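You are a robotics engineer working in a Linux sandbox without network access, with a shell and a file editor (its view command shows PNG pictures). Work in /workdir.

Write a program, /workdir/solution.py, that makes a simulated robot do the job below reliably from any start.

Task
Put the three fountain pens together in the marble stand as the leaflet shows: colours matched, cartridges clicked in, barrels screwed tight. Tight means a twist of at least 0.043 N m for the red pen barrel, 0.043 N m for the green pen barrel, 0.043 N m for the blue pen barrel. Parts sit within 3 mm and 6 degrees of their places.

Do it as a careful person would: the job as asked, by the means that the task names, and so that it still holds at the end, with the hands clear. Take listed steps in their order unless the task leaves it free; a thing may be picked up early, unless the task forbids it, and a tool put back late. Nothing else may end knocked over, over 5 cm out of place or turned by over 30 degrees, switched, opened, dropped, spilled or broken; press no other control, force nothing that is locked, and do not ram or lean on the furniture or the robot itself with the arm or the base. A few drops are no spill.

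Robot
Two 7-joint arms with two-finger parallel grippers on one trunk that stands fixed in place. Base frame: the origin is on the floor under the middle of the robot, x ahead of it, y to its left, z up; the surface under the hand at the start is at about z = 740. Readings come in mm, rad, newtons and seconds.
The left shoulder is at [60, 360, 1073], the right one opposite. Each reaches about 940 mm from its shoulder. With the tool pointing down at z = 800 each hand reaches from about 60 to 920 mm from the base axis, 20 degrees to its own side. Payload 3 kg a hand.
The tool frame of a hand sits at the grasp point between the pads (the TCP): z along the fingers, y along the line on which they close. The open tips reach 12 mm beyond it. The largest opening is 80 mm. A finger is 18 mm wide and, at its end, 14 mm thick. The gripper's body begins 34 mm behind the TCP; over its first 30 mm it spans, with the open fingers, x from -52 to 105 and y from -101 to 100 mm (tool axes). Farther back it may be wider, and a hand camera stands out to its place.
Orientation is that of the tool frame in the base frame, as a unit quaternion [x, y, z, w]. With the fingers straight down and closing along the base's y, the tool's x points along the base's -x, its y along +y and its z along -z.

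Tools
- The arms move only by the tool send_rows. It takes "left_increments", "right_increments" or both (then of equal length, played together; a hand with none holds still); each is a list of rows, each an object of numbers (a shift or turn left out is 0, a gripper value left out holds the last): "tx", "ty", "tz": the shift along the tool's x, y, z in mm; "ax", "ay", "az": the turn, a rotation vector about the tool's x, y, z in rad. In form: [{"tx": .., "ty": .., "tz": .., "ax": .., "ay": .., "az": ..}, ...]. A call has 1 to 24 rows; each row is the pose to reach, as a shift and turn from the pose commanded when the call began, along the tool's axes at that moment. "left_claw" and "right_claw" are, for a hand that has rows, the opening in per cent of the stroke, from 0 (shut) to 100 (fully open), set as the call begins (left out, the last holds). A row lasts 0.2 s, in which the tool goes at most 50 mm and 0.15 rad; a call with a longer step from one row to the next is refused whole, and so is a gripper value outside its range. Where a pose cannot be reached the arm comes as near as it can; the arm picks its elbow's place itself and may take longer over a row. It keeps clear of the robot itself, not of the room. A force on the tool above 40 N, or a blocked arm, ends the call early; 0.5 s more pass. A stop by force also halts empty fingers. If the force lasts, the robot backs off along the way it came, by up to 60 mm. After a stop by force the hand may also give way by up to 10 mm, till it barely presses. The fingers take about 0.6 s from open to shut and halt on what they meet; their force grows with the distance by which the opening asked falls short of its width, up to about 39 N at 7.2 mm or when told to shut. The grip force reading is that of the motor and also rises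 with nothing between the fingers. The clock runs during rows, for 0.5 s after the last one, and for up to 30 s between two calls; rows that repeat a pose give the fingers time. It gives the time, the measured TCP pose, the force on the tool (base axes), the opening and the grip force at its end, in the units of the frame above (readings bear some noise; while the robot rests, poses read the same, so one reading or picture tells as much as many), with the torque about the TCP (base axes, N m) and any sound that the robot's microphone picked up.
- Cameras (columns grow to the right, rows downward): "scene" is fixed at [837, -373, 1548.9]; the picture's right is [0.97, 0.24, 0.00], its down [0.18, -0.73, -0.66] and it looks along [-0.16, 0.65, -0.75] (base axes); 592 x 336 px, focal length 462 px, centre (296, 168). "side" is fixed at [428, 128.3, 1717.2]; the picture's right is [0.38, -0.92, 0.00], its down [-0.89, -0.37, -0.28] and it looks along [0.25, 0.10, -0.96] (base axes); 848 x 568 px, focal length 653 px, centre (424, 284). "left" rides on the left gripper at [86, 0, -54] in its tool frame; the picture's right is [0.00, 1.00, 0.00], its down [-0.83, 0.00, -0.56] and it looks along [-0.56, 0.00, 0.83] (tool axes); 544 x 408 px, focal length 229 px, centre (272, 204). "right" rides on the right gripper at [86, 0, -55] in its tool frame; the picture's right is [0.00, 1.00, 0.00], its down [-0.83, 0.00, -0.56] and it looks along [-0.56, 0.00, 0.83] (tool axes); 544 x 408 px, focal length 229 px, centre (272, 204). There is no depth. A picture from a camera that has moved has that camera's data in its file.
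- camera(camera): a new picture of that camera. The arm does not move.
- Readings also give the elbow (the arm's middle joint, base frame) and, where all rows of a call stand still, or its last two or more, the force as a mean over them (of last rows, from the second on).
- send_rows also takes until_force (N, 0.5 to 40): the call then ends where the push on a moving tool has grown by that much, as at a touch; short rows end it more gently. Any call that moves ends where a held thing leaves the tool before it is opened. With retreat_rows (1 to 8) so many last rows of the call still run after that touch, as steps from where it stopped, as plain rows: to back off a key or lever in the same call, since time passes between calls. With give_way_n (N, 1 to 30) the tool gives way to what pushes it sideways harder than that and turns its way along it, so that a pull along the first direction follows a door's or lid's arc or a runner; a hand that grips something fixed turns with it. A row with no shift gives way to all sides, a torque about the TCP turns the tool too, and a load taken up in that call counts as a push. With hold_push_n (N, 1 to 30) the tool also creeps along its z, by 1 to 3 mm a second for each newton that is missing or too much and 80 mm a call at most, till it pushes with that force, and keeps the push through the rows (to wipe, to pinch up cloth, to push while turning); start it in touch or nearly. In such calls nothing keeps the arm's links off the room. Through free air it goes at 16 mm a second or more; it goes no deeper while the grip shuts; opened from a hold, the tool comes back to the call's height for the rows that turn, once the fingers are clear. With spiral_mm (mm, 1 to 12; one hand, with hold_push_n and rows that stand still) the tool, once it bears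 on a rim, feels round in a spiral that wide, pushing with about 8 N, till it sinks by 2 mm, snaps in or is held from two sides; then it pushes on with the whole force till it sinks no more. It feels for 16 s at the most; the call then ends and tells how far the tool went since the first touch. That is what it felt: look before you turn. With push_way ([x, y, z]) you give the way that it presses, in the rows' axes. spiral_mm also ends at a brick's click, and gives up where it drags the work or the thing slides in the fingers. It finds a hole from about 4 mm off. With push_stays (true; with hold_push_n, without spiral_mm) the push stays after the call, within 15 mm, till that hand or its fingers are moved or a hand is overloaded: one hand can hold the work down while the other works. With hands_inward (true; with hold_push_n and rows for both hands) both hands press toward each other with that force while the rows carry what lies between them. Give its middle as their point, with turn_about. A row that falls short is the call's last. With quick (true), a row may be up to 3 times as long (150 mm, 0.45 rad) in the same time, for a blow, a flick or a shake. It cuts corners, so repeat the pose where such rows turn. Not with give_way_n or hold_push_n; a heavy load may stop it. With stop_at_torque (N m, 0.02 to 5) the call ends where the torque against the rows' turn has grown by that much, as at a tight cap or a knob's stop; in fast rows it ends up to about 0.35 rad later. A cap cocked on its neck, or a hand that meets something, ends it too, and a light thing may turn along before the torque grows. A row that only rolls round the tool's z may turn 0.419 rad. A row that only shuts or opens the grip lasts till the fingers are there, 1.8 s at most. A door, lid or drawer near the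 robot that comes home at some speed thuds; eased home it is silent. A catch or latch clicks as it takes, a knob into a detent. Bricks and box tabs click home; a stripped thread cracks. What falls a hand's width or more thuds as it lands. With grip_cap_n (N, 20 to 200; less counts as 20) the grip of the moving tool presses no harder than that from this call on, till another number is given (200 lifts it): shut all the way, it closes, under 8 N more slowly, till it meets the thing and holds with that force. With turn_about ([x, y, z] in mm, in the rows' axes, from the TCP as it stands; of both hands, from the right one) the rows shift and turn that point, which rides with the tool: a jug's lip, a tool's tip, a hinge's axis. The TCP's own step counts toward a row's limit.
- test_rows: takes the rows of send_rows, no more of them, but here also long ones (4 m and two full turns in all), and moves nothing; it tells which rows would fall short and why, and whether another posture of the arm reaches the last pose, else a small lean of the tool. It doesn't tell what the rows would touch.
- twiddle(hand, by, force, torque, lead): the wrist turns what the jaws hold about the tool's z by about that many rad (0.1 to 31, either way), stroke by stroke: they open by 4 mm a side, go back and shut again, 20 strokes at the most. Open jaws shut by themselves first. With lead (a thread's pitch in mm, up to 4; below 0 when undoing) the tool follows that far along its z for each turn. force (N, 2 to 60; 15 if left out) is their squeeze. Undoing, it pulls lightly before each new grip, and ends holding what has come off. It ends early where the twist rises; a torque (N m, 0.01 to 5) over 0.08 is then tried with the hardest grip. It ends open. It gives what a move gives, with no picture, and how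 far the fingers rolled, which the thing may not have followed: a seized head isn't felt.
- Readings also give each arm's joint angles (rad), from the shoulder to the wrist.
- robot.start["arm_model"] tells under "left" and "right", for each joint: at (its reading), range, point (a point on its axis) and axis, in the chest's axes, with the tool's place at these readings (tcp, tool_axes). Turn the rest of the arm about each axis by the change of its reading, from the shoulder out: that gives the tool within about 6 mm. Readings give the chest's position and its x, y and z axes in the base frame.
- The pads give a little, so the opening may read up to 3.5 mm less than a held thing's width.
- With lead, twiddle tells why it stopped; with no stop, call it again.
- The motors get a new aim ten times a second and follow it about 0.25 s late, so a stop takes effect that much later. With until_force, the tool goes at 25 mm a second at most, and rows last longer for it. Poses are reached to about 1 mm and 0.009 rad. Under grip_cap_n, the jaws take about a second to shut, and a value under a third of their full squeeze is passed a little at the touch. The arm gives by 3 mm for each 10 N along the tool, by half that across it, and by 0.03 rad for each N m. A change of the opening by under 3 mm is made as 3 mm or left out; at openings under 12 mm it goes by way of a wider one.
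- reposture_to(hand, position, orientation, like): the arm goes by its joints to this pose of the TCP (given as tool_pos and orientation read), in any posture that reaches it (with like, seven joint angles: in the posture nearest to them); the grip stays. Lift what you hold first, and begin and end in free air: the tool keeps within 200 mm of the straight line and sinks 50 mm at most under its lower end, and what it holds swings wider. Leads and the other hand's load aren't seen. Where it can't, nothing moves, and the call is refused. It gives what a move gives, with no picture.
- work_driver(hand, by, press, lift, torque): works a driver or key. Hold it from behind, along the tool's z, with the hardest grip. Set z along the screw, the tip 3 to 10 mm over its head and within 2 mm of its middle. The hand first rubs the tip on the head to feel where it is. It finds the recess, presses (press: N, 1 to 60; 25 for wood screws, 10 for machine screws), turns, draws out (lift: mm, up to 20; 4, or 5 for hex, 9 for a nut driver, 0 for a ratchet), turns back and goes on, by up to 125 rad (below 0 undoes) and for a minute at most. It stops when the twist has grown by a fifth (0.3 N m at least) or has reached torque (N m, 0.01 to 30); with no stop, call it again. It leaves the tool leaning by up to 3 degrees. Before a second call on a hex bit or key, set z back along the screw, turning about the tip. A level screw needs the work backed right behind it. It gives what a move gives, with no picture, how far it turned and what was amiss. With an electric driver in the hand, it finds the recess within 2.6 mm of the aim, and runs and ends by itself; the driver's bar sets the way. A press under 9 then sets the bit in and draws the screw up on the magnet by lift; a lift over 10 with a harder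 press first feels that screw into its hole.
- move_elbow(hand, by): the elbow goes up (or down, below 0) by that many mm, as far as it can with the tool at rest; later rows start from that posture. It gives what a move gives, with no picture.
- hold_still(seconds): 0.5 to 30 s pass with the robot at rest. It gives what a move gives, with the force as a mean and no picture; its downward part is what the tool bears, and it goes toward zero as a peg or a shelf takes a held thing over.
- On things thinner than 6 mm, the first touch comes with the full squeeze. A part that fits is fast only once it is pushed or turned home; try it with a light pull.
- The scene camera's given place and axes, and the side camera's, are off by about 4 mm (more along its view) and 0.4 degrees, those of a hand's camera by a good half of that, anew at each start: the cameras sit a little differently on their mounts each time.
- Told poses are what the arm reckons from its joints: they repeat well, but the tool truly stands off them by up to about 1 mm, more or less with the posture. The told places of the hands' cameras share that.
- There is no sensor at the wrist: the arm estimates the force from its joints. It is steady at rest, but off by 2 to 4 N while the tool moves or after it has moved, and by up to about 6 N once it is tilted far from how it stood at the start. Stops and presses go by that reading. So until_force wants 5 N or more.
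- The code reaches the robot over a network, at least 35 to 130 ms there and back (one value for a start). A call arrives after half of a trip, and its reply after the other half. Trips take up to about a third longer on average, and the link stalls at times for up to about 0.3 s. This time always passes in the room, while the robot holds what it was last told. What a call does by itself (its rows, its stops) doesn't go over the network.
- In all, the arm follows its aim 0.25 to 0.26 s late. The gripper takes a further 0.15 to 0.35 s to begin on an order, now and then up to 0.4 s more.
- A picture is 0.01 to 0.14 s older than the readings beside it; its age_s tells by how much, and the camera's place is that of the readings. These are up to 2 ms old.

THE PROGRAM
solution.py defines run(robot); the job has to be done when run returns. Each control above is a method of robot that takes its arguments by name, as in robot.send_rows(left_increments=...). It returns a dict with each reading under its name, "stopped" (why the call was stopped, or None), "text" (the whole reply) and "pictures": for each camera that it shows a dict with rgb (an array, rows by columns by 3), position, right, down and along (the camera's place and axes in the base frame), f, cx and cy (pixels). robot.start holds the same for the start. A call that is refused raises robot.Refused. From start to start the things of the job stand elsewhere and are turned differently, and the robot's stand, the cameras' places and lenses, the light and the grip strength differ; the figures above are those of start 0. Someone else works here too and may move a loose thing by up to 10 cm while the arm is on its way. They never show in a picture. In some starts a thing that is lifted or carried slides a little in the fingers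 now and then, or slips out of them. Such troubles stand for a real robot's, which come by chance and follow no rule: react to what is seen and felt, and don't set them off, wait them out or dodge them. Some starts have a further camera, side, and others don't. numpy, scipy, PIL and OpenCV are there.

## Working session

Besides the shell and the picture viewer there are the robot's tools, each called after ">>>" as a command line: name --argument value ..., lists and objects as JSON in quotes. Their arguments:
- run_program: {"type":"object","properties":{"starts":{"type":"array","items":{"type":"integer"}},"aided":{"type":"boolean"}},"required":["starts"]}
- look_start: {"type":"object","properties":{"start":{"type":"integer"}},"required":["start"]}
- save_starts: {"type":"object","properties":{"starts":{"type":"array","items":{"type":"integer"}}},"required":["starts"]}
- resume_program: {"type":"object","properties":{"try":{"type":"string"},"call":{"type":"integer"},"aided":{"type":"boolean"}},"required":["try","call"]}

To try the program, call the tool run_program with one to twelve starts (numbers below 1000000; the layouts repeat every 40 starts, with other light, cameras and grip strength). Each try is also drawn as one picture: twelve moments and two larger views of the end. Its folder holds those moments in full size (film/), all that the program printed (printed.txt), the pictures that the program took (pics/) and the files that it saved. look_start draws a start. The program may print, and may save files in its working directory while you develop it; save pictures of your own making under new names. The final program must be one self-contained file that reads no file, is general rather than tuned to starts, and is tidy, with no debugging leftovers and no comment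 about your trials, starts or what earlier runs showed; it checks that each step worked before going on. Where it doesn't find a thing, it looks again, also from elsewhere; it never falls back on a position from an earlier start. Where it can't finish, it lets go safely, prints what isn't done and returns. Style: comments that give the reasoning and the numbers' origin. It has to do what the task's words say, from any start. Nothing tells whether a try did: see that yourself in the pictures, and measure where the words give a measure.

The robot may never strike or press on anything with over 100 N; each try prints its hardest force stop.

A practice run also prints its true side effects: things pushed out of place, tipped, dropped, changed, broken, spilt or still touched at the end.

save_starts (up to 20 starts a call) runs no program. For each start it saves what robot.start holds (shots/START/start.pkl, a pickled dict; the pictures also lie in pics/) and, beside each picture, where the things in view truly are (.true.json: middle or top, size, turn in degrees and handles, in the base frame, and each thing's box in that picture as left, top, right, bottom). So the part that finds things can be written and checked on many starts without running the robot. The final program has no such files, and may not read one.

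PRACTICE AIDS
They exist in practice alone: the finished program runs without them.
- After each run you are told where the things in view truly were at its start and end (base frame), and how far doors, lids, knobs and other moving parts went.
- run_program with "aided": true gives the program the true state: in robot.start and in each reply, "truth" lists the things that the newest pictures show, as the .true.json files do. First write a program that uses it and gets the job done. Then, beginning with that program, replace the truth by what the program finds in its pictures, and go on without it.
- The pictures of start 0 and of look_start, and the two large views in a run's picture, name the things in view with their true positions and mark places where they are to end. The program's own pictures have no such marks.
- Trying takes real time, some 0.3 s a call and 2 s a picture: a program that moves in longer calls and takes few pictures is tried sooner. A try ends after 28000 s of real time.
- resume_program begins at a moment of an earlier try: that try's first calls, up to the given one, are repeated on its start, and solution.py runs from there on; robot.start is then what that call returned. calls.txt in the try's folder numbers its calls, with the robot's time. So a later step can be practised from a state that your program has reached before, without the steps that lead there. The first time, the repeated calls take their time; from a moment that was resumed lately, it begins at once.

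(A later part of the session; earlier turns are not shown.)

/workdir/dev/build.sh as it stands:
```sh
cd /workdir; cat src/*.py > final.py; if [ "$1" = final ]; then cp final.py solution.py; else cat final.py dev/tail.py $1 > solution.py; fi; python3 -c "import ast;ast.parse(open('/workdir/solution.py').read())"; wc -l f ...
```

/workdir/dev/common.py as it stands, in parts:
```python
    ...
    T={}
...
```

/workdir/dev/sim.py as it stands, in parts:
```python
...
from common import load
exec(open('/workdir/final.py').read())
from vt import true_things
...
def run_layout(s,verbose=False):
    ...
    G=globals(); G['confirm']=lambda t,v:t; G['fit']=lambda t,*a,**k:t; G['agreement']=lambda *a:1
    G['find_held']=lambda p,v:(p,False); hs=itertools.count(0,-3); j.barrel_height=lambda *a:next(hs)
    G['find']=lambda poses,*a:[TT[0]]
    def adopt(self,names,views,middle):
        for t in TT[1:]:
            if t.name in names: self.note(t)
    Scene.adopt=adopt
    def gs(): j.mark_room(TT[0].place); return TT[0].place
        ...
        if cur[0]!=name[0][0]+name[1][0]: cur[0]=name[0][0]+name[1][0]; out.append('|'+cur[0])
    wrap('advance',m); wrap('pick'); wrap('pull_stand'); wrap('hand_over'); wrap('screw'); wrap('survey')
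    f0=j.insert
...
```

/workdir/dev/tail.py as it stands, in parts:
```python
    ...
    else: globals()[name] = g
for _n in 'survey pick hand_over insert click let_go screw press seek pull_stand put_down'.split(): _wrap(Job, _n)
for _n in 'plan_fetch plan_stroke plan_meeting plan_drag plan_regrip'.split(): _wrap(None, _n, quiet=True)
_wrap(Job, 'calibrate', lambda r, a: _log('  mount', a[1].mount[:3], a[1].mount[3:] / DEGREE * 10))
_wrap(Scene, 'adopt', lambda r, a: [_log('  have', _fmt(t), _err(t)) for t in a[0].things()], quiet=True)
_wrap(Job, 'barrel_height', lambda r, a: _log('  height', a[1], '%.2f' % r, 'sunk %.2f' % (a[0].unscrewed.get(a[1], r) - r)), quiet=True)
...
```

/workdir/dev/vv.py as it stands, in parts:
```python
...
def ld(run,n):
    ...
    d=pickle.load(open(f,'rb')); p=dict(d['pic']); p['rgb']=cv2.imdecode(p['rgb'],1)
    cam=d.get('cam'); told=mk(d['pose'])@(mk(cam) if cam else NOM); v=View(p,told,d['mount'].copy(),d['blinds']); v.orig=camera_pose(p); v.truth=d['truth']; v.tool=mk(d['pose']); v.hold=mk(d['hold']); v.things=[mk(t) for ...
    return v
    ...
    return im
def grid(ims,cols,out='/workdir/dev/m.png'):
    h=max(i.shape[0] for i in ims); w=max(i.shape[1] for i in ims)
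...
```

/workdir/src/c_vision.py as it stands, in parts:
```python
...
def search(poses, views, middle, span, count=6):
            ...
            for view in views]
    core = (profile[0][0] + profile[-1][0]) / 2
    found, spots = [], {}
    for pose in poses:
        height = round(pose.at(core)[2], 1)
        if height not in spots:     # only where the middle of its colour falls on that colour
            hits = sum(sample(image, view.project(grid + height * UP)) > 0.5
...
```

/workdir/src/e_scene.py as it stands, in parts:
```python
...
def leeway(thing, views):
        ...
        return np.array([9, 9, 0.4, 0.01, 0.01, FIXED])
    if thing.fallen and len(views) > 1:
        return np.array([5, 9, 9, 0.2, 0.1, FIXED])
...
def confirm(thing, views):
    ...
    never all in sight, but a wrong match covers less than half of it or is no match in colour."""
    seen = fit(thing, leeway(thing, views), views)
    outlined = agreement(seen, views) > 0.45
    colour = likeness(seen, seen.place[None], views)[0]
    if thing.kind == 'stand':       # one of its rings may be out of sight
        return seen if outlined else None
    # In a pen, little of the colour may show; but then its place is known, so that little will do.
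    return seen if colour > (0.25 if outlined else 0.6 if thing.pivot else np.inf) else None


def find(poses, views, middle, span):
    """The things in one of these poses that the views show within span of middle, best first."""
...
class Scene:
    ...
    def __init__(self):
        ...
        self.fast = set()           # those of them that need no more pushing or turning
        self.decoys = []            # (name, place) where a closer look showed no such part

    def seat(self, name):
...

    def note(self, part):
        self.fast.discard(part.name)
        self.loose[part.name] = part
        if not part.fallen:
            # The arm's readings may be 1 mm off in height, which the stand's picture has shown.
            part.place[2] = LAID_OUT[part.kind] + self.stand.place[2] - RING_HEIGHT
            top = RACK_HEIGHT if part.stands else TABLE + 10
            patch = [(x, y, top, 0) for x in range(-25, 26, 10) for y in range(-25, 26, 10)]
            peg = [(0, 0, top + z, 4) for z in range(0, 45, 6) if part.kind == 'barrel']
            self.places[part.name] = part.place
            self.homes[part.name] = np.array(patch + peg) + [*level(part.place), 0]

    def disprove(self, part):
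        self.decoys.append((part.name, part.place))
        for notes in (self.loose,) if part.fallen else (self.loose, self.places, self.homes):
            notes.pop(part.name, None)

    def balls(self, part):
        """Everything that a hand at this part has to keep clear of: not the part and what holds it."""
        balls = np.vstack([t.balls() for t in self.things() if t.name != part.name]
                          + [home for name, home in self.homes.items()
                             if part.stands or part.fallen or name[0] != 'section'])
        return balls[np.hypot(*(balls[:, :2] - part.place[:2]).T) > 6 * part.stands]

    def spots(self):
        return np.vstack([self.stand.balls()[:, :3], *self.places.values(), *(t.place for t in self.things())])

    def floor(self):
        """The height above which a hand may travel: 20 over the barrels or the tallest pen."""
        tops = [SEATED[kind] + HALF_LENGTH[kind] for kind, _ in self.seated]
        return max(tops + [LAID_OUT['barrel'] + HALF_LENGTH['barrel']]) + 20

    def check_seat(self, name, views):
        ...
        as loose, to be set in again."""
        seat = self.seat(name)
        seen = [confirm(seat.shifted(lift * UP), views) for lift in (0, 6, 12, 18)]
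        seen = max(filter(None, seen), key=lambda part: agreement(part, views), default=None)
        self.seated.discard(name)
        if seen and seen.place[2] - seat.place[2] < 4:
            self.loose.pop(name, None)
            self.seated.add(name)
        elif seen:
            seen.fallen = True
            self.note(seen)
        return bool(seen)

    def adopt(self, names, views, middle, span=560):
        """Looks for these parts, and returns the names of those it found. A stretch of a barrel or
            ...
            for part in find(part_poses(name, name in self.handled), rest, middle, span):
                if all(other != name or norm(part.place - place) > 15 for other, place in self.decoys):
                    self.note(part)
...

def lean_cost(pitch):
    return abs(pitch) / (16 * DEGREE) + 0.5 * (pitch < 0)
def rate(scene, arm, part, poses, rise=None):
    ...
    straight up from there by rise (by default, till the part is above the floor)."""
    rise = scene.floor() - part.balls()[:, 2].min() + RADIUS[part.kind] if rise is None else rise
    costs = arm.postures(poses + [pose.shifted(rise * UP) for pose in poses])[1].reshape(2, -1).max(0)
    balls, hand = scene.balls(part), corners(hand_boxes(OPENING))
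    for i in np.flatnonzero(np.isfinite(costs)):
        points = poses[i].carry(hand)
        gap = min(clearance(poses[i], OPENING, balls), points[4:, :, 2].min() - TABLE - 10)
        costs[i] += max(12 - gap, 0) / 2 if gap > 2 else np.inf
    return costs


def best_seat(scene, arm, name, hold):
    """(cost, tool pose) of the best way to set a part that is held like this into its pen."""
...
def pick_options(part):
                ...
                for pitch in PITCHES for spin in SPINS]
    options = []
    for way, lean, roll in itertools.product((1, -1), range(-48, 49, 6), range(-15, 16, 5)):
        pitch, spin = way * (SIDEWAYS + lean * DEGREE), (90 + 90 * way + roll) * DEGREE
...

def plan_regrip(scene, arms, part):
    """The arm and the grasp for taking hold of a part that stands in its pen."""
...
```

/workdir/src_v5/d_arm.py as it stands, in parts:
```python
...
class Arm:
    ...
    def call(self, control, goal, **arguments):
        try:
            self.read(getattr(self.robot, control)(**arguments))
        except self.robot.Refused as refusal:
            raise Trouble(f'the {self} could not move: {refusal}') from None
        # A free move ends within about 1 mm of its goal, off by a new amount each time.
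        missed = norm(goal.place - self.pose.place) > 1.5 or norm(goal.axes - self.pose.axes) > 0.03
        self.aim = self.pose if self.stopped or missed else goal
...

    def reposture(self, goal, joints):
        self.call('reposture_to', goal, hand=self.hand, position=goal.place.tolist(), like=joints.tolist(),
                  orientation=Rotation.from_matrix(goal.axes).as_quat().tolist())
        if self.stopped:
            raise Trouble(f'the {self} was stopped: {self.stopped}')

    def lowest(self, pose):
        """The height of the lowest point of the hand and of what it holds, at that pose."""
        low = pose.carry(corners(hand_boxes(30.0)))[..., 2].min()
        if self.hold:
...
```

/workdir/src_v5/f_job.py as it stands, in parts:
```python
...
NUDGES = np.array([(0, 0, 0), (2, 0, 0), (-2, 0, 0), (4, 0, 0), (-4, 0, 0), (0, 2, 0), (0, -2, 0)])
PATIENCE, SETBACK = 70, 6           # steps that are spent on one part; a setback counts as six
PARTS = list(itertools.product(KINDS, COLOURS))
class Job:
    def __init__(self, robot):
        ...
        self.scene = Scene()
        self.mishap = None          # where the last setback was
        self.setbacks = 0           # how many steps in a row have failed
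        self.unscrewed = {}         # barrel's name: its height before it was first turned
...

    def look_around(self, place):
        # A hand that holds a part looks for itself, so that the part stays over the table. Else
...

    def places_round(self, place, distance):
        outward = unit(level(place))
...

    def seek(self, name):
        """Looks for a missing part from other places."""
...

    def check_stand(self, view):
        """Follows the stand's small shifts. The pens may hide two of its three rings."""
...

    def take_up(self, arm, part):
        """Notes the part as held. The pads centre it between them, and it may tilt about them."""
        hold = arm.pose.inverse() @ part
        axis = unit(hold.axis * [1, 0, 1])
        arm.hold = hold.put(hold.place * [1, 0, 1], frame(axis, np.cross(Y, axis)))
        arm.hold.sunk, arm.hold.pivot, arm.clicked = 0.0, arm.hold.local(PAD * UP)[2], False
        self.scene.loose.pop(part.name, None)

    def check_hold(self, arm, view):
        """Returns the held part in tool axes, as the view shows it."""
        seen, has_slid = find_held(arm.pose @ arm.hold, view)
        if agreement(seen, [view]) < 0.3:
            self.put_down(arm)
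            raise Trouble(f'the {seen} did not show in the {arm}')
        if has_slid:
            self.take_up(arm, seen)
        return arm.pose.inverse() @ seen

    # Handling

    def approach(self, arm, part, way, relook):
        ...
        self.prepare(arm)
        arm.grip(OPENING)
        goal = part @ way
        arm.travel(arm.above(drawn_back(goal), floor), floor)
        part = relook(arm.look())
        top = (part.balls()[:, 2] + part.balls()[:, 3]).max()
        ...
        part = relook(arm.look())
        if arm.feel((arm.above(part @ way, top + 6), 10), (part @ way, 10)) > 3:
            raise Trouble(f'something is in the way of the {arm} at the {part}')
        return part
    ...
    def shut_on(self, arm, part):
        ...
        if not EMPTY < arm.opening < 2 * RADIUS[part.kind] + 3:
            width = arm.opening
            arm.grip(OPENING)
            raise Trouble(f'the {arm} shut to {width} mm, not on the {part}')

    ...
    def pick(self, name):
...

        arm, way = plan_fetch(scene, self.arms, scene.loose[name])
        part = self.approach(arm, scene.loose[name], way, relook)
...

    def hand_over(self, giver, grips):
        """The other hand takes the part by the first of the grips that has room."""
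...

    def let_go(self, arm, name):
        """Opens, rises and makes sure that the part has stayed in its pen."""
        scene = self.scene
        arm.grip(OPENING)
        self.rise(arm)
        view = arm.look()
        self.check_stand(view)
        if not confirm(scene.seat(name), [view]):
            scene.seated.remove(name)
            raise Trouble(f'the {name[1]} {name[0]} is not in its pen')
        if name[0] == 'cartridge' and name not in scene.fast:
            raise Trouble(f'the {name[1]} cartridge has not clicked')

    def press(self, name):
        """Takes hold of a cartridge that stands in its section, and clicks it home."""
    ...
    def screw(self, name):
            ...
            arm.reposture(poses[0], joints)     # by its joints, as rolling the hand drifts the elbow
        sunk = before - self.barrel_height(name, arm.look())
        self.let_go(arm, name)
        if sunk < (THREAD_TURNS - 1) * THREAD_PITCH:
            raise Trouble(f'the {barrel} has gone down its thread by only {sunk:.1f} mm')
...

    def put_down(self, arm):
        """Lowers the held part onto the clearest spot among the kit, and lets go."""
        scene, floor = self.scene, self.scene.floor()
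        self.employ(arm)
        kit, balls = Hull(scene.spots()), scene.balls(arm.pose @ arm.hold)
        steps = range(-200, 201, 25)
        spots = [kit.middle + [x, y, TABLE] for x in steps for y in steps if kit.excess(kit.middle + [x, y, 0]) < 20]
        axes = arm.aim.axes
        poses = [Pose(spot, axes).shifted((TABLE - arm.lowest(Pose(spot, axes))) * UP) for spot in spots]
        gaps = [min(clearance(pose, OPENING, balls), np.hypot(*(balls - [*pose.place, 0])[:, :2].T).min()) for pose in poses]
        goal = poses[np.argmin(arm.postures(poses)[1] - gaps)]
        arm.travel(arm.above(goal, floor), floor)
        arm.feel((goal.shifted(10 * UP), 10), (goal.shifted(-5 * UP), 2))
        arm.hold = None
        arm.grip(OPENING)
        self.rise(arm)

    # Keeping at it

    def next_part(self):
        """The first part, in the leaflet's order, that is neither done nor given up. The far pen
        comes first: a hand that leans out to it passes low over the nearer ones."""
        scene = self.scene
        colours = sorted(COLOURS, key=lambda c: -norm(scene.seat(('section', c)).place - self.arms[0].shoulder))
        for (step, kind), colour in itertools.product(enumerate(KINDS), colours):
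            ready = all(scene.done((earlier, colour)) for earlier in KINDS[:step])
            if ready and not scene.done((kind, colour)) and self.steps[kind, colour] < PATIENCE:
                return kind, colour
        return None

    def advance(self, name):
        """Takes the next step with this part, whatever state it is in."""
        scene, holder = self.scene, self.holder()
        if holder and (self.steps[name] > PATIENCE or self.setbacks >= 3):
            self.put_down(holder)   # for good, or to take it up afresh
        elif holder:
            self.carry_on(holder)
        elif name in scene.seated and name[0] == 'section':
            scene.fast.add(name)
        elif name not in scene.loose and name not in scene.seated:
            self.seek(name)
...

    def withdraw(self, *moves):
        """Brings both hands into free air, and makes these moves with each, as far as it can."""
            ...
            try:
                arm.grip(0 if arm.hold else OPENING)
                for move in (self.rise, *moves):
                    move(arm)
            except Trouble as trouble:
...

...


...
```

```bash
cd /workdir; cat > /tmp/e2.py <<'E'
import sys; sys.path.insert(0,'/workdir/dev')
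from ed import *
V='src/c_vision.py'; S='src/e_scene.py'; J='src/f_job.py'; K='src/b_kit.py'; A='src/d_arm.py'
sub(V,"""    core = (profile[0][0] + profile[-1][0]) / 2
""","""    core = 0.2 * profile[0][0] + 0.8 * profile[-1][0]   # lower down, a glossy part mirrors the rack
""")
sub(V,"only where the middle of its colour falls on that colour","only where that place on it falls on its colour")
sub(S,"    if thing.fallen and len(views) > 1:","    if thing.fallen and not thing.examined and len(views) > 1:")
cut(S,"    seen = fit(thing, leeway(thing, views), views)\n    outlined","def find(",'''    seen = fit(thing, leeway(thing, views), views)
    outlined = agreement(seen, views)
    if thing.kind == 'stand':       # one of its rings may be out of sight
        return seen if outlined > 0.45 else None
    # In a pen, little of the outline may show; but then its place is known, so the colour will do.
    needed = 0.25 if outlined > 0.45 else 0.6 if outlined > 0.33 or thing.pivot else np.inf
    return seen if likeness(seen, seen.place[None], views)[0] > needed else None


''')
sub(S,"""        self.decoys = []            # (name, place) where a closer look showed no such part
""","""        self.decoys = collections.defaultdict(list)     # name: places where it turned out not to be
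""")
cut(S,"    def note(","    def spots(",'''    def note(self, part):
        self.fast.discard(part.name)
        self.loose[part.name] = part
        # The arm's readings may be 1 mm off in height, which the stand's picture has shown.
        offset = self.stand.place[2] - RING_HEIGHT
        if not part.fallen:
            part.place[2] = LAID_OUT[part.kind] + offset
            top = RACK_HEIGHT if part.stands else TABLE + 10
            patch = [(x, y, top, 0) for x in range(-25, 26, 10) for y in range(-25, 26, 10)]
            peg = [(0, 0, top + z, 4) for z in range(0, 45, 6) if part.kind == 'barrel']
            self.places[part.name] = part.place
            self.homes[part.name] = np.array(patch + peg) + [*level(part.place), 0]
        elif part.place[2] < TABLE + RADIUS[part.kind] + 3:
            part.place[2] = TABLE + RADIUS[part.kind] + offset

    def disprove(self, part):
        self.decoys[part.name].append(part.place)
        for notes in (self.loose,) if part.fallen else (self.loose, self.places, self.homes):
            notes.pop(part.name, None)

    def balls(self, name):
        """Everything but the part of that name."""
        return np.vstack([thing.balls() for thing in self.things() if thing.name != name] + [*self.homes.values()])

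    def obstacles(self, part):
        """What a hand at this part has to keep clear of: not what the part stands in or lies on."""
        balls = self.balls(part.name)
        if part.stands:
            return balls[np.hypot(*(balls[:, :2] - part.place[:2]).T) > 6]
        return balls[balls[:, 2] > part.place[2] - RADIUS[part.kind] + 3]

''')
cut(S,"        seat = self.seat(name)\n        seen = [confirm","    def adopt",'''        seat = self.seat(name)
        seen = next(filter(None, (confirm(seat.shifted(lift * UP), views) for lift in (0, 6, 12, 18))), None)
        self.seated.discard(name)
        if seen and seen.place[2] - seat.place[2] < 4:
            self.loose.pop(name, None)
            self.seated.add(name)
        elif seen:
            seen.fallen = True
            self.note(seen)
        return bool(seen)

''')
sub(S,"if all(other != name or norm(part.place - place) > 15 for other, place in self.decoys):","if all(norm(part.place - place) > 15 for place in self.decoys[name]):")
sub(S,"""def lean_cost(pitch):""","""def opening_at(part, pose):
    \"\"\"A hand that comes askew at a lying part has to open wider. Shutting turns the part straight.\"\"\"
    return OPENING + 30 * abs(pose.axes[:, 1] @ part.axis)


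def lean_cost(pitch):""")
cut(S,"    rise = scene.floor() - part.balls()","def best_seat",'''    rise = scene.floor() - part.balls()[:, 2].min() + RADIUS[part.kind] if rise is None else rise
    costs = arm.postures(poses + [pose.shifted(rise * UP) for pose in poses])[1].reshape(2, -1).max(0)
    balls, body = scene.obstacles(part), corners(hand_boxes(OPENING)[4:])
    for i in np.flatnonzero(np.isfinite(costs)):
        gap = min(clearance(poses[i], opening_at(part, poses[i]), balls), poses[i].carry(body)[..., 2].min() - TABLE - 10)
        costs[i] += max(12 - gap, 0) / 2 if gap > 2 else np.inf
    return costs


''')
cut(S,"    options = []\n    for way, lean, roll","def plan_regrip",'''    ways = itertools.product((1, -1), range(-48, 49, 6), range(-15, 16, 5), [0], [0])
    if part.fallen:                 # other things may be near, so the hand also comes askew or off the middle
        slides = [0] if part.kind == 'section' else [0, -20, 18]
        ways = itertools.product((1, -1), range(-48, 49, 8), (0, -8, 8), (0, -20, 20, -40, 40), slides)
    # The fingers' lowest corner just touches the table, or is 2 under a part that lies higher up.
    bottom = max(TABLE - 0.5, part.place[2] - RADIUS[part.kind] - 2)
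    options = []
    for way, lean, roll, skew, slide in ways:
        pitch, spin = way * (SIDEWAYS + lean * DEGREE), (90 + 90 * way + roll) * DEGREE
        middle = Pose((MIDDLE_GRIP[part.kind] + slide) * UP, turn(skew * DEGREE * X))
        pose = part @ middle @ grasp(0, pitch, spin)
        short = bottom - pose.carry(corners(hand_boxes(opening_at(part, pose))[:4]))[..., 2].min()
        depth = PAD + max(short, 0) / abs(pose.axis[2])
        if depth < TIP - 2:
            cost = abs(lean) / 10 + abs(roll) / 6 + abs(skew) / 6 + abs(slide) / 6 + 2 * (way < 0) + (depth - PAD) / 2
            options.append((cost, pitch, middle @ grasp(0, pitch, spin, depth)))
    return options


def plan_fetch(scene, arms, part, tried):
    """Who picks the part, and with which grasp. The first arm is preferred, and so is a grasp
    unlike those that have been tried in vain."""
    options = pick_options(part)
    seats = {arm: pitch_costs(scene, arm, part.name) for arm in arms}
    plans = []
    for picker in arms:
        costs = rate(scene, picker, part, [part @ way for _, _, way in options])
        for (cost, pitch, way), reach, setter in (
                (o, c, s) for o, c in zip(options, costs) for s in arms):
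            if picker is setter and part.stands:
                cost += seats[setter][pitch]
            else:
                # Each change of hands is worth a long detour to avoid. A hand that leans toward
                # the nib leaves only the upper end to the other one, which takes two more.
                changes = 3 if picker is not setter else 2 if abs(pitch) < 105 * DEGREE else 4
                cost += min(seats[setter].values()) + 10 * (changes - 1)
            cost += 4 * sum(norm(way.axes - old.axes) < 0.4 for old in tried)
            plans.append((cost + reach + 5 * (setter is not arms[0]), picker, way))
    cost, picker, way = min(plans, key=lambda plan: plan[0], default=(np.inf, None, None))
    if np.isinf(cost):
        raise Trouble(f'no hand can bring the {part} to its socket')
    return picker, way


''')

cut(A,"    def reposture(","    def lowest(",'''    def reposture(self, goal, joints):
        self.call('reposture_to', goal, hand=self.hand, position=goal.place.tolist(), like=joints.tolist(),
                  orientation=Rotation.from_matrix(goal.axes).as_quat().tolist())
        if self.stopped:
            raise Trouble(f'the {self} was stopped: {self.stopped}')

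''')
sub(A,"""        try:
            self.read(getattr(self.robot, control)(**arguments))
        except self.robot.Refused as refusal:
            raise Trouble(f'the {self} could not move: {refusal}') from None
""","""        self.read(getattr(self.robot, control)(**arguments))
""")
sub(A,"""        self.call('reposture_to', goal, hand=self.hand, position=goal.place.tolist(), like=joints.tolist(),
                  orientation=Rotation.from_matrix(goal.axes).as_quat().tolist())
        if self.stopped:
            raise Trouble(f'the {self} was stopped: {self.stopped}')
""","""        try:
            self.call('reposture_to', goal, hand=self.hand, position=goal.place.tolist(), like=joints.tolist(),
                      orientation=Rotation.from_matrix(goal.axes).as_quat().tolist())
        except self.robot.Refused:  # rows come as near as they can, and keep clear of the other arm
            self.follow(self.route((goal, ROW_SHIFT)), until_force=2 * TOUCH)
        if self.stopped:
            raise Trouble(f'the {self} was stopped: {self.stopped}')
""")

sub(J,"""        self.mishap = None          # where the last setback was
""","""        self.tried = collections.defaultdict(list)      # part's name: grasps that did not get it
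""")
cut(J,"    def look_around(","    def places_round",'''    def watcher(self, place):
        """A hand that holds a part looks for itself, so that the part stays over the table. Else a
        calibrated one gets a head start, and the left one, as the kit lies to the stand's left."""
        return self.holder() or min(
            self.arms, key=lambda arm: norm(place - arm.shoulder) - 200 * arm.calibrated - 50 * arm.side)

    def look_around(self, place):
        self.employ(self.watcher(place))
        return [self.look_at(self.arms[0], place, *view) for view in WIDE_VIEWS]

''')
cut(J,"    def seek(","    def check_stand",'''    def look_closely(self, name, place, span):
        """Whether near views show the part within span of the place."""
        self.prepare(self.watcher(place))
        views = [self.look_at(self.arms[0], place, *view) for view in NEAR_VIEWS]
        found = self.scene.adopt([name], views, place, span)
        if found and name in self.scene.loose:
            self.scene.loose[name].examined = True
        return bool(found)

    def examine(self, part):
        """From afar, it is not certain which way round a part lies, nor that it is one."""
        if not self.look_closely(part.name, part.place, 40):
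            self.scene.disprove(part)
            raise Trouble(f'what looked like the {part} is something else')

    def seek(self, name):
        """Looks for a missing part where it was last touched or where others like it are: first
        closely, then from farther off and from all sides."""
        scene = self.scene
        kin = [place for (kind, _), place in scene.places.items() if (kind == 'section') == (name[0] == 'section')]
        middle = scene.handled.get(name, np.mean(kin or [scene.stand.place], axis=0))
        if not self.look_closely(name, middle, 200) and not any(
                scene.adopt([name], self.look_around(place), place) for place in self.places_round(middle, 220)):
            scene.decoys[name].clear()      # one of them may have been the part after all
            raise Trouble(f'the {name[1]} {name[0]} is nowhere to be seen')
        self.mark_room(*scene.spots())

''')
cut(J,"    def take_up(","    # Handling",'''    def take_up(self, arm, part):
        """Notes the part as held. The pads centre it between them, and it may tilt about them."""
        hold = arm.pose.inverse() @ part
        axis, pivot = unit(hold.axis * [1, 0, 1]), hold.local(PAD * UP)[2]
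        arm.hold = hold.put(hold.at(pivot) * [1, 0, 1] - pivot * axis, frame(axis, np.cross(Y, axis)))
        arm.hold.sunk, arm.hold.pivot, arm.clicked = 0.0, pivot, False
        self.scene.loose.pop(part.name, None)

    def check_hold(self, arm, view):
        """Returns the held part in tool axes, as the view shows it. Its end makes up a tenth of
        its outline; after a setback, less of a sign will do."""
        seen, has_slid = find_held(arm.pose @ arm.hold, view, 0.0 if self.setbacks else 0.1)
        if agreement(seen, [view]) < 0.3:
            self.put_down(arm)
            raise Trouble(f'the {seen} did not show in the {arm}')
        if has_slid:
            self.take_up(arm, seen)
        return arm.pose.inverse() @ seen

''')
sub(J,"""        arm.grip(OPENING)
        goal = part @ way
""","""        goal = part @ way
        arm.grip(opening_at(part, goal))
""")
sub(J,"(part @ way, 10)) > 3:\n            raise Trouble(f'something is in the way of the {arm} at","(part @ way, 10)) > 4:\n            raise Trouble(f'something is in the way of the {arm} at")
cut(J,"        arm, way = plan_fetch(","    def hand_over",'''        arm, way = plan_fetch(scene, self.arms, scene.loose[name], self.tried[name])
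        self.tried[name].append(way)
        part = self.approach(arm, scene.loose[name], way, relook)
        scene.handled[name] = part.place
        self.shut_on(arm, part)
        self.take_up(arm, part)
        self.rise(arm, step=20)
        self.tried[name].clear()

''')
cut(J,"    def let_go(","    def press(",'''    def let_go(self, arm, name):
        """Opens, makes sure that the part stays in its pen, and rises. Returns the view of it."""
        scene = self.scene
        arm.grip(OPENING)
        view = arm.look()
        scene.check_seat(name, [view])
        self.rise(arm)
        if name not in scene.seated:
            raise Trouble(f'the {name[1]} {name[0]} does not sit in its pen')
        if name[0] == 'cartridge' and name not in scene.fast:
            raise Trouble(f'the {name[1]} cartridge has not clicked')
        return view

''')
sub(J,"""        sunk = before - self.barrel_height(name, arm.look())
        self.let_go(arm, name)
""","""        sunk = before - self.barrel_height(name, self.let_go(arm, name))
""")
cut(J,"    def put_down(","    def withdraw",'''    def put_down(self, arm):
        """Lowers the held part onto the clearest spot among the kit, and lets go."""
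        scene, floor = self.scene, self.scene.floor()
        self.employ(arm)
        kit, balls = Hull(scene.spots()), scene.balls(arm.hold.name)
        spots = [kit.middle + [x, y, 0] for x, y in itertools.product(range(-250, 251, 25), repeat=2)]
        poses = [arm.above(upright(spot, bearing(arm.outward(spot)) + yaw * DEGREE) @ grasp(0, 0), TABLE)
                 for spot in spots if kit.excess(spot) < 20 for yaw in (0, -60, 60)]
        gaps = [clearance(pose, OPENING, balls) + np.hypot(*(balls[:, :2] - pose.place[:2]).T).min() for pose in poses]
        goal = poses[np.argmin(5 * arm.postures(poses)[1] - gaps)]
        arm.travel(arm.above(goal, floor), floor)
        arm.feel((goal.shifted(20 * UP), 10), (goal.shifted(-20 * UP), 2))
        arm.hold = None
        arm.grip(OPENING)
        self.rise(arm)

    # Keeping at it

    def next_part(self):
        """The first part, in the leaflet's order, that is neither done nor given up. The far pen
        comes first: a hand that leans out to it passes low over the nearer ones. Once half the
        patience for a part is used up, the others go first, which may clear the way to it."""
        scene = self.scene
        colours = sorted(COLOURS, key=lambda c: -norm(scene.seat(('section', c)).place - self.arms[0].shoulder))
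        due = [(kind, colour) for (step, kind), colour in itertools.product(enumerate(KINDS), colours)
               if all(scene.done((earlier, colour)) for earlier in KINDS[:step])
               and not scene.done((kind, colour)) and self.steps[kind, colour] < PATIENCE]
        return min(due, key=lambda name: self.steps[name] > PATIENCE / 2, default=None)

    def advance(self, name):
        """Takes the next step with this part, whatever state it is in."""
        scene, holder, part = self.scene, self.holder(), self.scene.loose.get(name)
        if holder and (self.steps[name] > PATIENCE or self.setbacks >= 3):
            self.put_down(holder)   # for good, or to take it up afresh
        elif holder:
            self.carry_on(holder)
        elif name in scene.seated and name[0] == 'section':
            scene.fast.add(name)
        elif not part and name not in scene.seated:
            self.seek(name)
        elif not within_reach(scene, self.arms, name[1]) and can_drag(scene):
            self.pull_stand()
        elif part and not part.examined and (self.setbacks or not part.stands):
            self.examine(part)
        elif part:
            self.pick(name)
        elif name[0] == 'cartridge':
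            self.press(name)
        else:
            self.screw(name)

''')
cut(J,"    def work(","def run(",'''    def work(self):
        """Takes one step after another. After a setback it looks at everything afresh, since a
        thing may have fallen or been moved; with a part in the hand, it first just tries again."""
        name, unsure = None, True
        while self.steps[name] < PATIENCE + 3 * SETBACK:    # the last ones are for letting go
            holder = self.holder()
            try:
                if unsure:
                    self.survey()
                name = holder.hold.name if holder else self.next_part()
                if name is None:
                    break
                self.steps[name] += 1
                self.advance(name)
                self.setbacks, unsure = 0, False
            except (Trouble, self.robot.Refused) as trouble:
                print(trouble)
                self.withdraw()
                self.steps[name] += SETBACK
                self.setbacks += 1
                unsure = self.setbacks == 2 or not self.holder()
            if holder:
                self.scene.handled[name] = holder.pose.place
        self.withdraw(self.park)


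''')
sub(J,"""            except Trouble as trouble:
                print(trouble)

""","""            except (Trouble, self.robot.Refused) as trouble:
                print(trouble)

""")
sub(J,"PATIENCE, SETBACK = 70, 6 ","PATIENCE, SETBACK = 90, 6 ")
E
python3 /tmp/e2.py; grep -n "scene.balls\|mishap\|handled" src/*.py; sh dev/build.sh; cd dev; python3 sv.py
```

```text
src/e_scene.py:79:        self.handled = {}           # name: where it was last touched, so it may have fallen there
src/e_scene.py:151:            if name in self.handled and self.check_seat(name, views):
src/e_scene.py:156:            for part in find(part_poses(name, name in self.handled), rest, middle, span):
src/f_job.py:147:        middle = scene.handled.get(name, np.mean(kin or [scene.stand.place], axis=0))
src/f_job.py:247:        scene.handled[name] = part.place
src/f_job.py:434:        kit, balls = Hull(scene.spots()), scene.balls(arm.hold.name)
src/f_job.py:513:                self.scene.handled[name] = holder.pose.place
1646 final.py
1007 6  0.6/0.85  1.6/0.76  1.5/0.89  0.7/0.92  0.6/0.98  0.2/0.81  0.4/0.74  0.4/0.75  0.2/0.76 2s lum 122
1009 6  1.4/0.69  1.4/0.75  1.4/0.80  MISS  MISS  0.4/0.95  MISS  0.7/0.77  MISS 2s lum 118
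1015 6  0.8/0.85  0.6/0.93  0.3/0.87  2.1/0.92  2.4/0.79  2.0/0.95  2.2/0.85  1.3/0.91  2.3/0.88 2s lum 138
1016 6  1.3/0.61  2.0/0.83  2.2/0.81  0.8/1.00  1.4/0.88  1.0/1.00  1.3/0.76  0.7/0.82  0.3/0.70 3s lum 130
1017 6  2.3/0.86  1.2/0.89  1.4/0.92  1.3/0.93  1.1/0.87  1.4/1.00  1.5/0.90  0.8/0.93  1.4/0.91 4s lum 131
1018 6  2.8/0.88  1.0/0.88  0.9/0.94  0.4/0.99  0.4/0.93  0.7/0.93  0.5/0.68  0.5/0.63  0.5/0.52 3s lum 116
1019 6  1.2/0.79  1.1/0.91  1.4/0.84  1.2/0.91  1.2/0.83  0.9/0.99  1.2/0.92  1.1/0.92  1.5/0.91 4s lum 133
1020 6  0.8/0.69  1.6/0.85  1.6/0.90  1.2/0.96  1.0/0.63  0.4/0.98  1.4/0.74  0.4/0.49  0.4/0.56 3s lum 144
1021 6  1.5/0.89  0.3/0.90  0.6/0.89  0.7/0.99  1.5/0.93  0.4/0.98  0.7/0.94  0.4/0.89  0.5/0.91 4s lum 143
1022 6  0.8/0.81  1.2/0.72  0.3/0.90  1.0/1.00  1.5/0.92  1.2/0.95  1.6/0.76  0.5/0.57  1.0/0.55 3s lum 140
1023 6  4.1/0.83!  4.0/0.72  5.3/1.00!  1.6/0.98  1.0/0.92  0.8/0.99  0.3/0.81  1.4/0.76  0.6/0.85 3s lum 122
1035 6  1.5/0.67  0.8/0.76  1.1/0.80  0.6/0.99  1.0/0.80  0.6/0.89  1.0/0.70  0.2/0.67  0.7/0.65 4s lum 118
1000 6  1.0/0.90  1.2/0.81  0.3/1.00  0.9/0.99  0.9/0.85  0.7/0.93  0.3/0.75  0.5/0.64  0.3/0.60 4s lum 137
1001 6  0.9/0.80  0.5/0.85  0.7/0.84  0.4/0.93  0.7/0.65  0.5/0.85  0.4/0.59  0.5/0.89  0.5/0.56 4s lum 111
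1002 6  0.4/0.84  0.5/0.83  0.8/0.83  0.9/1.00  0.7/0.70  0.3/0.91  2.2/0.56  1.1/0.79  1.5/0.55 4s lum 136
1003 6  1.6/0.77  2.5/0.92  1.6/0.89  0.6/0.98  0.7/0.81  0.1/1.00  1.0/0.84  0.8/0.75  1.6/0.74 4s lum 132
1004 6  0.3/0.80  0.9/0.81  0.5/0.76  0.8/0.96  0.3/0.99  0.6/0.98  0.2/0.92  1.0/0.90  0.3/0.89 3s lum 116
1005 6  0.8/0.78  1.6/0.85  1.8/0.79  0.9/0.92  0.8/0.92  1.2/0.98  1.1/0.73  0.4/0.82  1.0/0.79 4s lum 144
1006 6  0.7/0.88  1.0/0.83  0.5/0.94  0.3/0.80  0.6/0.94  0.4/0.68  0.5/0.77  0.5/0.59  0.4/0.65 3s lum 122
1008 6  0.7/0.88  0.8/0.76  0.3/0.95  0.8/0.86  0.6/0.88  1.0/1.00  0.2/0.75  0.8/0.73  1.6/0.64 4s lum 138
1010 6  0.1/0.83  1.0/0.81  0.4/0.92  0.8/0.63  1.6/0.81  0.9/0.83  1.8/0.56  0.4/0.64  0.9/0.56 4s lum 155
1011 6  0.7/0.68  0.8/0.85  0.3/0.62  3.4/0.94  1.8/0.66  3.1/0.92  0.8/0.69  0.6/0.76  0.9/0.66 4s lum 123
1012 6  1.5/0.68  2.1/0.79  1.8/0.91  1.1/1.00  1.9/0.57  0.8/0.89  1.0/0.63  0.8/0.46  MISS 3s lum 119
1056 6  0.9/0.70  0.9/0.72  1.3/0.89  1.3/0.99  2.6/0.51  1.5/0.88  1.4/0.79  0.8/0.58  1.1/0.54 4s lum 114
```

```bash
cd /workdir; cat > /tmp/e3.py <<'E'
import sys; sys.path.insert(0,'/workdir/dev')
from ed import *
V='src/c_vision.py'; S='src/e_scene.py'; J='src/f_job.py'; K='src/b_kit.py'; A='src/d_arm.py'
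sub(S,"return balls[balls[:, 2] > part.place[2] - RADIUS[part.kind] + 3]","return balls[balls[:, 2] + balls[:, 3] > part.place[2] - RADIUS[part.kind] + 3]")
sub(J,"""            width = arm.opening
            arm.grip(OPENING)
""","""            width = arm.opening
            arm.grip(max(width + 10, OPENING))
""")
sub(J,"arm.grip(0 if arm.hold else OPENING)","arm.grip(0 if arm.hold else max(arm.opening, OPENING))")
sub('dev/tail.py',"'survey pick hand_over insert click let_go screw press seek pull_stand put_down'","'survey pick hand_over insert click let_go screw press seek examine pull_stand put_down'")
sub('dev/tail.py',"_wrap(Scene, 'adopt', lambda r, a: [_log('  have', _fmt(t), _err(t)) for t in a[0].things()], quiet=True)","_wrap(Scene, 'adopt', lambda r, a: [_log('  have', _fmt(t), 'found' * (t.name in r), 'fallen' * t.fallen, _err(t)) for t in a[0].things() if t.name in a[1] or len(a[1]) > 1], quiet=True)")
sub('dev/sim.py',"G['find_held']=lambda p,v:(p,False)","G['find_held']=lambda p,v,m:(p,False)")
sub('dev/sim.py',"""    def adopt(self,names,views,middle):
        for t in TT[1:]:
            if t.name in names: self.note(t)
""","""    def adopt(self,names,views,middle,span=0):
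        for t in TT[1:]:
            if t.name in names: self.note(t)
        return names
""")
sub('dev/sim.py',"wrap('advance',m);","wrap('advance',m); wrap('examine');")
sub('dev/vv.py',"[t.__dict__.setdefault('fallen',False) for t in v.things]","[(t.__dict__.setdefault('fallen',False),t.__dict__.setdefault('examined',False)) for t in v.things]")
E
python3 /tmp/e3.py; sh dev/build.sh; cd dev; cat > mc.py <<'E'
import sys,time
from common import load
exec(open('/workdir/final.py').read())
from vt import true_things
np.set_printoptions(suppress=True,precision=0,linewidth=250)
rng=np.random.default_rng(int(sys.argv[1]))
for s in map(int,sys.argv[2:]):
    st,T=load(s)
    class R: start=st; Refused=ValueError
    try: TT=[Thing(t.kind,t.colour,t.place,t.axes,t.sunk) for t in true_things(T)]
    except KeyError: continue
    TT[0].place[2]=RING_HEIGHT
    j=Job(R)
    for kind in KINDS+('section',):
        sc=Scene(); sc.stand=TT[0]; c=COLOURS[rng.integers(3)]
        for t in TT[1:]: sc.note(t)
        j.mark_room(*sc.spots())
        for t in TT[1:]:
            if KINDS.index(t.kind)<KINDS.index(kind) or t.kind==kind and t.colour!=c and rng.random()<.5: sc.loose.pop(t.name); sc.seated.add(t.name)
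        a,b=sc.places[kind,c],sc.seat((kind,c)).place
        solid=np.vstack([sc.stand.balls(),*sc.homes.values()])
        for _ in range(500):
            p=level(a+(b-a)*rng.random()+rng.normal(0,45,3)); ax=turn(rng.random()*7*UP)@X
            part=fallen(kind,c,TABLE+RADIUS[kind],ax); part=part.shifted(p)
            B=part.balls(); d=np.linalg.norm(B[:,None,:2]-solid[:,:2],axis=2).min(1)
            if d.min()>RADIUS[kind]+3: where='table'; break
            if d[6]<7:
                near=solid[np.hypot(*(solid[:,:2]-p[:2]).T)<8]; part=part.shifted((near[:,2].min()-TABLE)*UP); where='on%d'%near[:,2].min()
                o=sc.obstacles(part)
                if (np.linalg.norm(part.balls()[:,None,:3]-o[:,:3],axis=2)-o[:,3]).min()>RADIUS[kind]: break
        sc.note(part); t0=time.time()
        try:
            arm,way=plan_fetch(sc,j.arms,part,[]); g=part@way; r='OK %s skew %.0f lean %.0f along %.0f'%(arm.hand,np.degrees(np.arcsin(abs(way.axes[2,1]))),np.degrees(np.arccos(-g.axis[2])),way.place[2])
        except Trouble as e: r='FAIL'
        o=sc.obstacles(part); print(s,kind,where,'gap %.0f'%np.hypot(*(o[:,:2]-p[:2]).T).min(),r,'%.0fs'%(time.time()-t0),flush=True)
E
(python3 mc.py 1 0 1 2 3 4 5 6 8 10 11 > s1.txt & python3 mc.py 2 12 13 14 15 16 17 18 19 20 21 > s2.txt; wait); cat s1.txt s2.txt | sort -k2,2 -k3,3 -k5,5n
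```

```text
1646 final.py
17 barrel on761 gap 19 OK left skew 40 lean 18 along 8 2s
3 barrel on761 gap 35 OK left skew 0 lean 8 along -16 2s
21 barrel on761 gap 61 OK left skew 0 lean 0 along 5 2s
5 barrel on761 gap 62 OK left skew 0 lean 8 along 5 2s
15 barrel on762 gap 21 FAIL 2s
13 barrel on762 gap 28 FAIL 2s
18 barrel table gap 19 OK left skew 20 lean 32 along 27 2s
1 barrel table gap 22 FAIL 2s
4 barrel table gap 26 FAIL 2s
12 barrel table gap 29 FAIL 2s
19 barrel table gap 35 OK right skew 40 lean 16 along -16 2s
14 barrel table gap 40 OK left skew 40 lean 8 along 4 1s
20 barrel table gap 42 OK left skew 20 lean 0 along 5 2s
2 barrel table gap 44 OK left skew 40 lean 8 along 6 2s
16 barrel table gap 57 OK left skew 20 lean 11 along 25 2s
0 barrel table gap 72 OK left skew 0 lean 0 along 5 2s
0 cartridge on761 gap 15 FAIL 1s
21 cartridge on761 gap 20 OK left skew 40 lean 24 along 3 1s
19 cartridge on761 gap 52 OK left skew 40 lean 24 along 21 1s
5 cartridge on762 gap 24 FAIL 1s
20 cartridge on762 gap 41 FAIL 1s
12 cartridge table gap 23 FAIL 1s
1 cartridge table gap 26 FAIL 1s
18 cartridge table gap 31 OK left skew 0 lean 8 along 19 1s
4 cartridge table gap 31 OK left skew 20 lean 8 along 19 1s
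16 cartridge table gap 33 FAIL 1s
17 cartridge table gap 36 OK left skew 20 lean 8 along -1 1s
3 cartridge table gap 39 OK left skew 40 lean 8 along -19 1s
15 cartridge table gap 40 OK left skew 40 lean 0 along 0 1s
2 cartridge table gap 53 OK left skew 0 lean 0 along 0 1s
13 cartridge table gap 60 OK left skew 0 lean 0 along 18 1s
14 cartridge table gap 70 OK left skew 40 lean 8 along 19 1s
19 section on750 gap 31 FAIL 1s
14 section on750 gap 67 OK left skew 0 lean 0 along 10 1s
18 section on750 gap 71 OK left skew 40 lean 16 along 11 1s
3 section on750 gap 125 OK left skew 0 lean 0 along 10 1s
12 section on750 gap 170 OK left skew 0 lean 32 along 13 1s
17 section on750 gap 202 OK left skew 0 lean 0 along 10 1s
13 section on762 gap 18 OK left skew 20 lean 0 along 10 1s
14 section on762 gap 21 OK left skew 40 lean 18 along 13 1s
16 section on762 gap 23 OK left skew 0 lean 11 along 11 1s
21 section on762 gap 28 OK left skew 0 lean 11 along 11 1s
21 section on762 gap 34 OK left skew 20 lean 8 along 10 1s
2 section on762 gap 35 OK left skew 20 lean 8 along 10 1s
1 section on762 gap 44 OK left skew 0 lean 0 along 10 1s
1 section table gap 16 OK left skew 40 lean 8 along 11 1s
13 section table gap 27 OK left skew 20 lean 0 along 10 1s
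20 section table gap 32 FAIL 1s
17 section table gap 33 OK left skew 20 lean 16 along 12 1s
15 section table gap 34 OK left skew 20 lean 11 along 9 1s
5 section table gap 36 OK left skew 40 lean 8 along 9 1s
18 section table gap 38 OK left skew 0 lean 0 along 10 1s
3 section table gap 38 OK left skew 0 lean 0 along 10 1s
0 section table gap 41 OK left skew 0 lean 0 along 10 1s
16 section table gap 44 OK left skew 20 lean 0 along 10 1s
2 section table gap 46 OK left skew 0 lean 0 along 10 1s
20 section table gap 46 OK left skew 0 lean 32 along 14 1s
0 section table gap 47 OK left skew 20 lean 24 along 13 1s
4 section table gap 47 OK left skew 0 lean 8 along 9 1s
15 section table gap 50 OK left skew 20 lean 8 along 9 1s
12 section table gap 63 OK left skew 20 lean 8 along 9 1s
19 section table gap 77 OK left skew 0 lean 0 along 10 1s
4 section table gap 77 OK left skew 0 lean 8 along 10 1sTraceback (most recent call last):
  File "/workdir/dev/mc.py", line 28, in <module>
    near=solid[np.hypot(*(solid[:,:2]-p[:2]).T)<8]; part=part.shifted((near[:,2].min()-TABLE)*UP); where='on%d'%near[:,2].min()
                                                                       ~~~~~~~~~~~~~^^
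    return umr_minimum(a, axis, None, out, keepdims, initial, where)
ValueError: zero-size array to reduction operation minimum which has no identity
```

```bash
cd /workdir/dev; (python3 sim.py -v 13 > s1.txt 2>&1 & python3 sim.py -v 7 > s2.txt 2>&1; wait); cat s1.txt s2.txt
```

```text
13 wall 18(l ~pick:sg) lever 73(l pick:sg) table 31(l pick:cg) kit 20(l ~pick:bb) load 31(l ~hand_over:sb) 43s |sr l5/3 M720,160,1009 >l12/34 |sg l16/-6 M720,160,1009 >l0/14 |sb l0/0 M720,160,1009 >l0/10 |cr l12/46 >l12/19 |cg l36/33 >l36/14 |cb l12/43 >l12/10 |br l24/-13 >l24/19 Sl12/79x150 |bg l12/-48 >l12/14 Sl0/89x150 |bb l24/28 >l24/10 Sl0/85x150
7 wall 123(l ~pick:sg) lever 109(l ~hand_over:sg) table 19(l pick:sg) kit 23(r ~pick:cg) load 23(l ~hand_over:sg) 38s |sb r15/-71 M560,-160,1009 >r36/-13 |sg l48/155 M680,-200,1110 M680,-200,1009 >r12/4 |sr r5/-70 M640,-80,1009 M680,-200,1009 >r0/-82 |cb r36/57 >r36/166 |cg r12/-75 >r12/4 |cr r12/-76 >r12/-82 |bb r24/3 >r24/-178 Sr36/23x75 |bg r12/-12 >r12/4 Sr12/71x150 |br r0/-10 >r0/-82 Sr0/52x150
```

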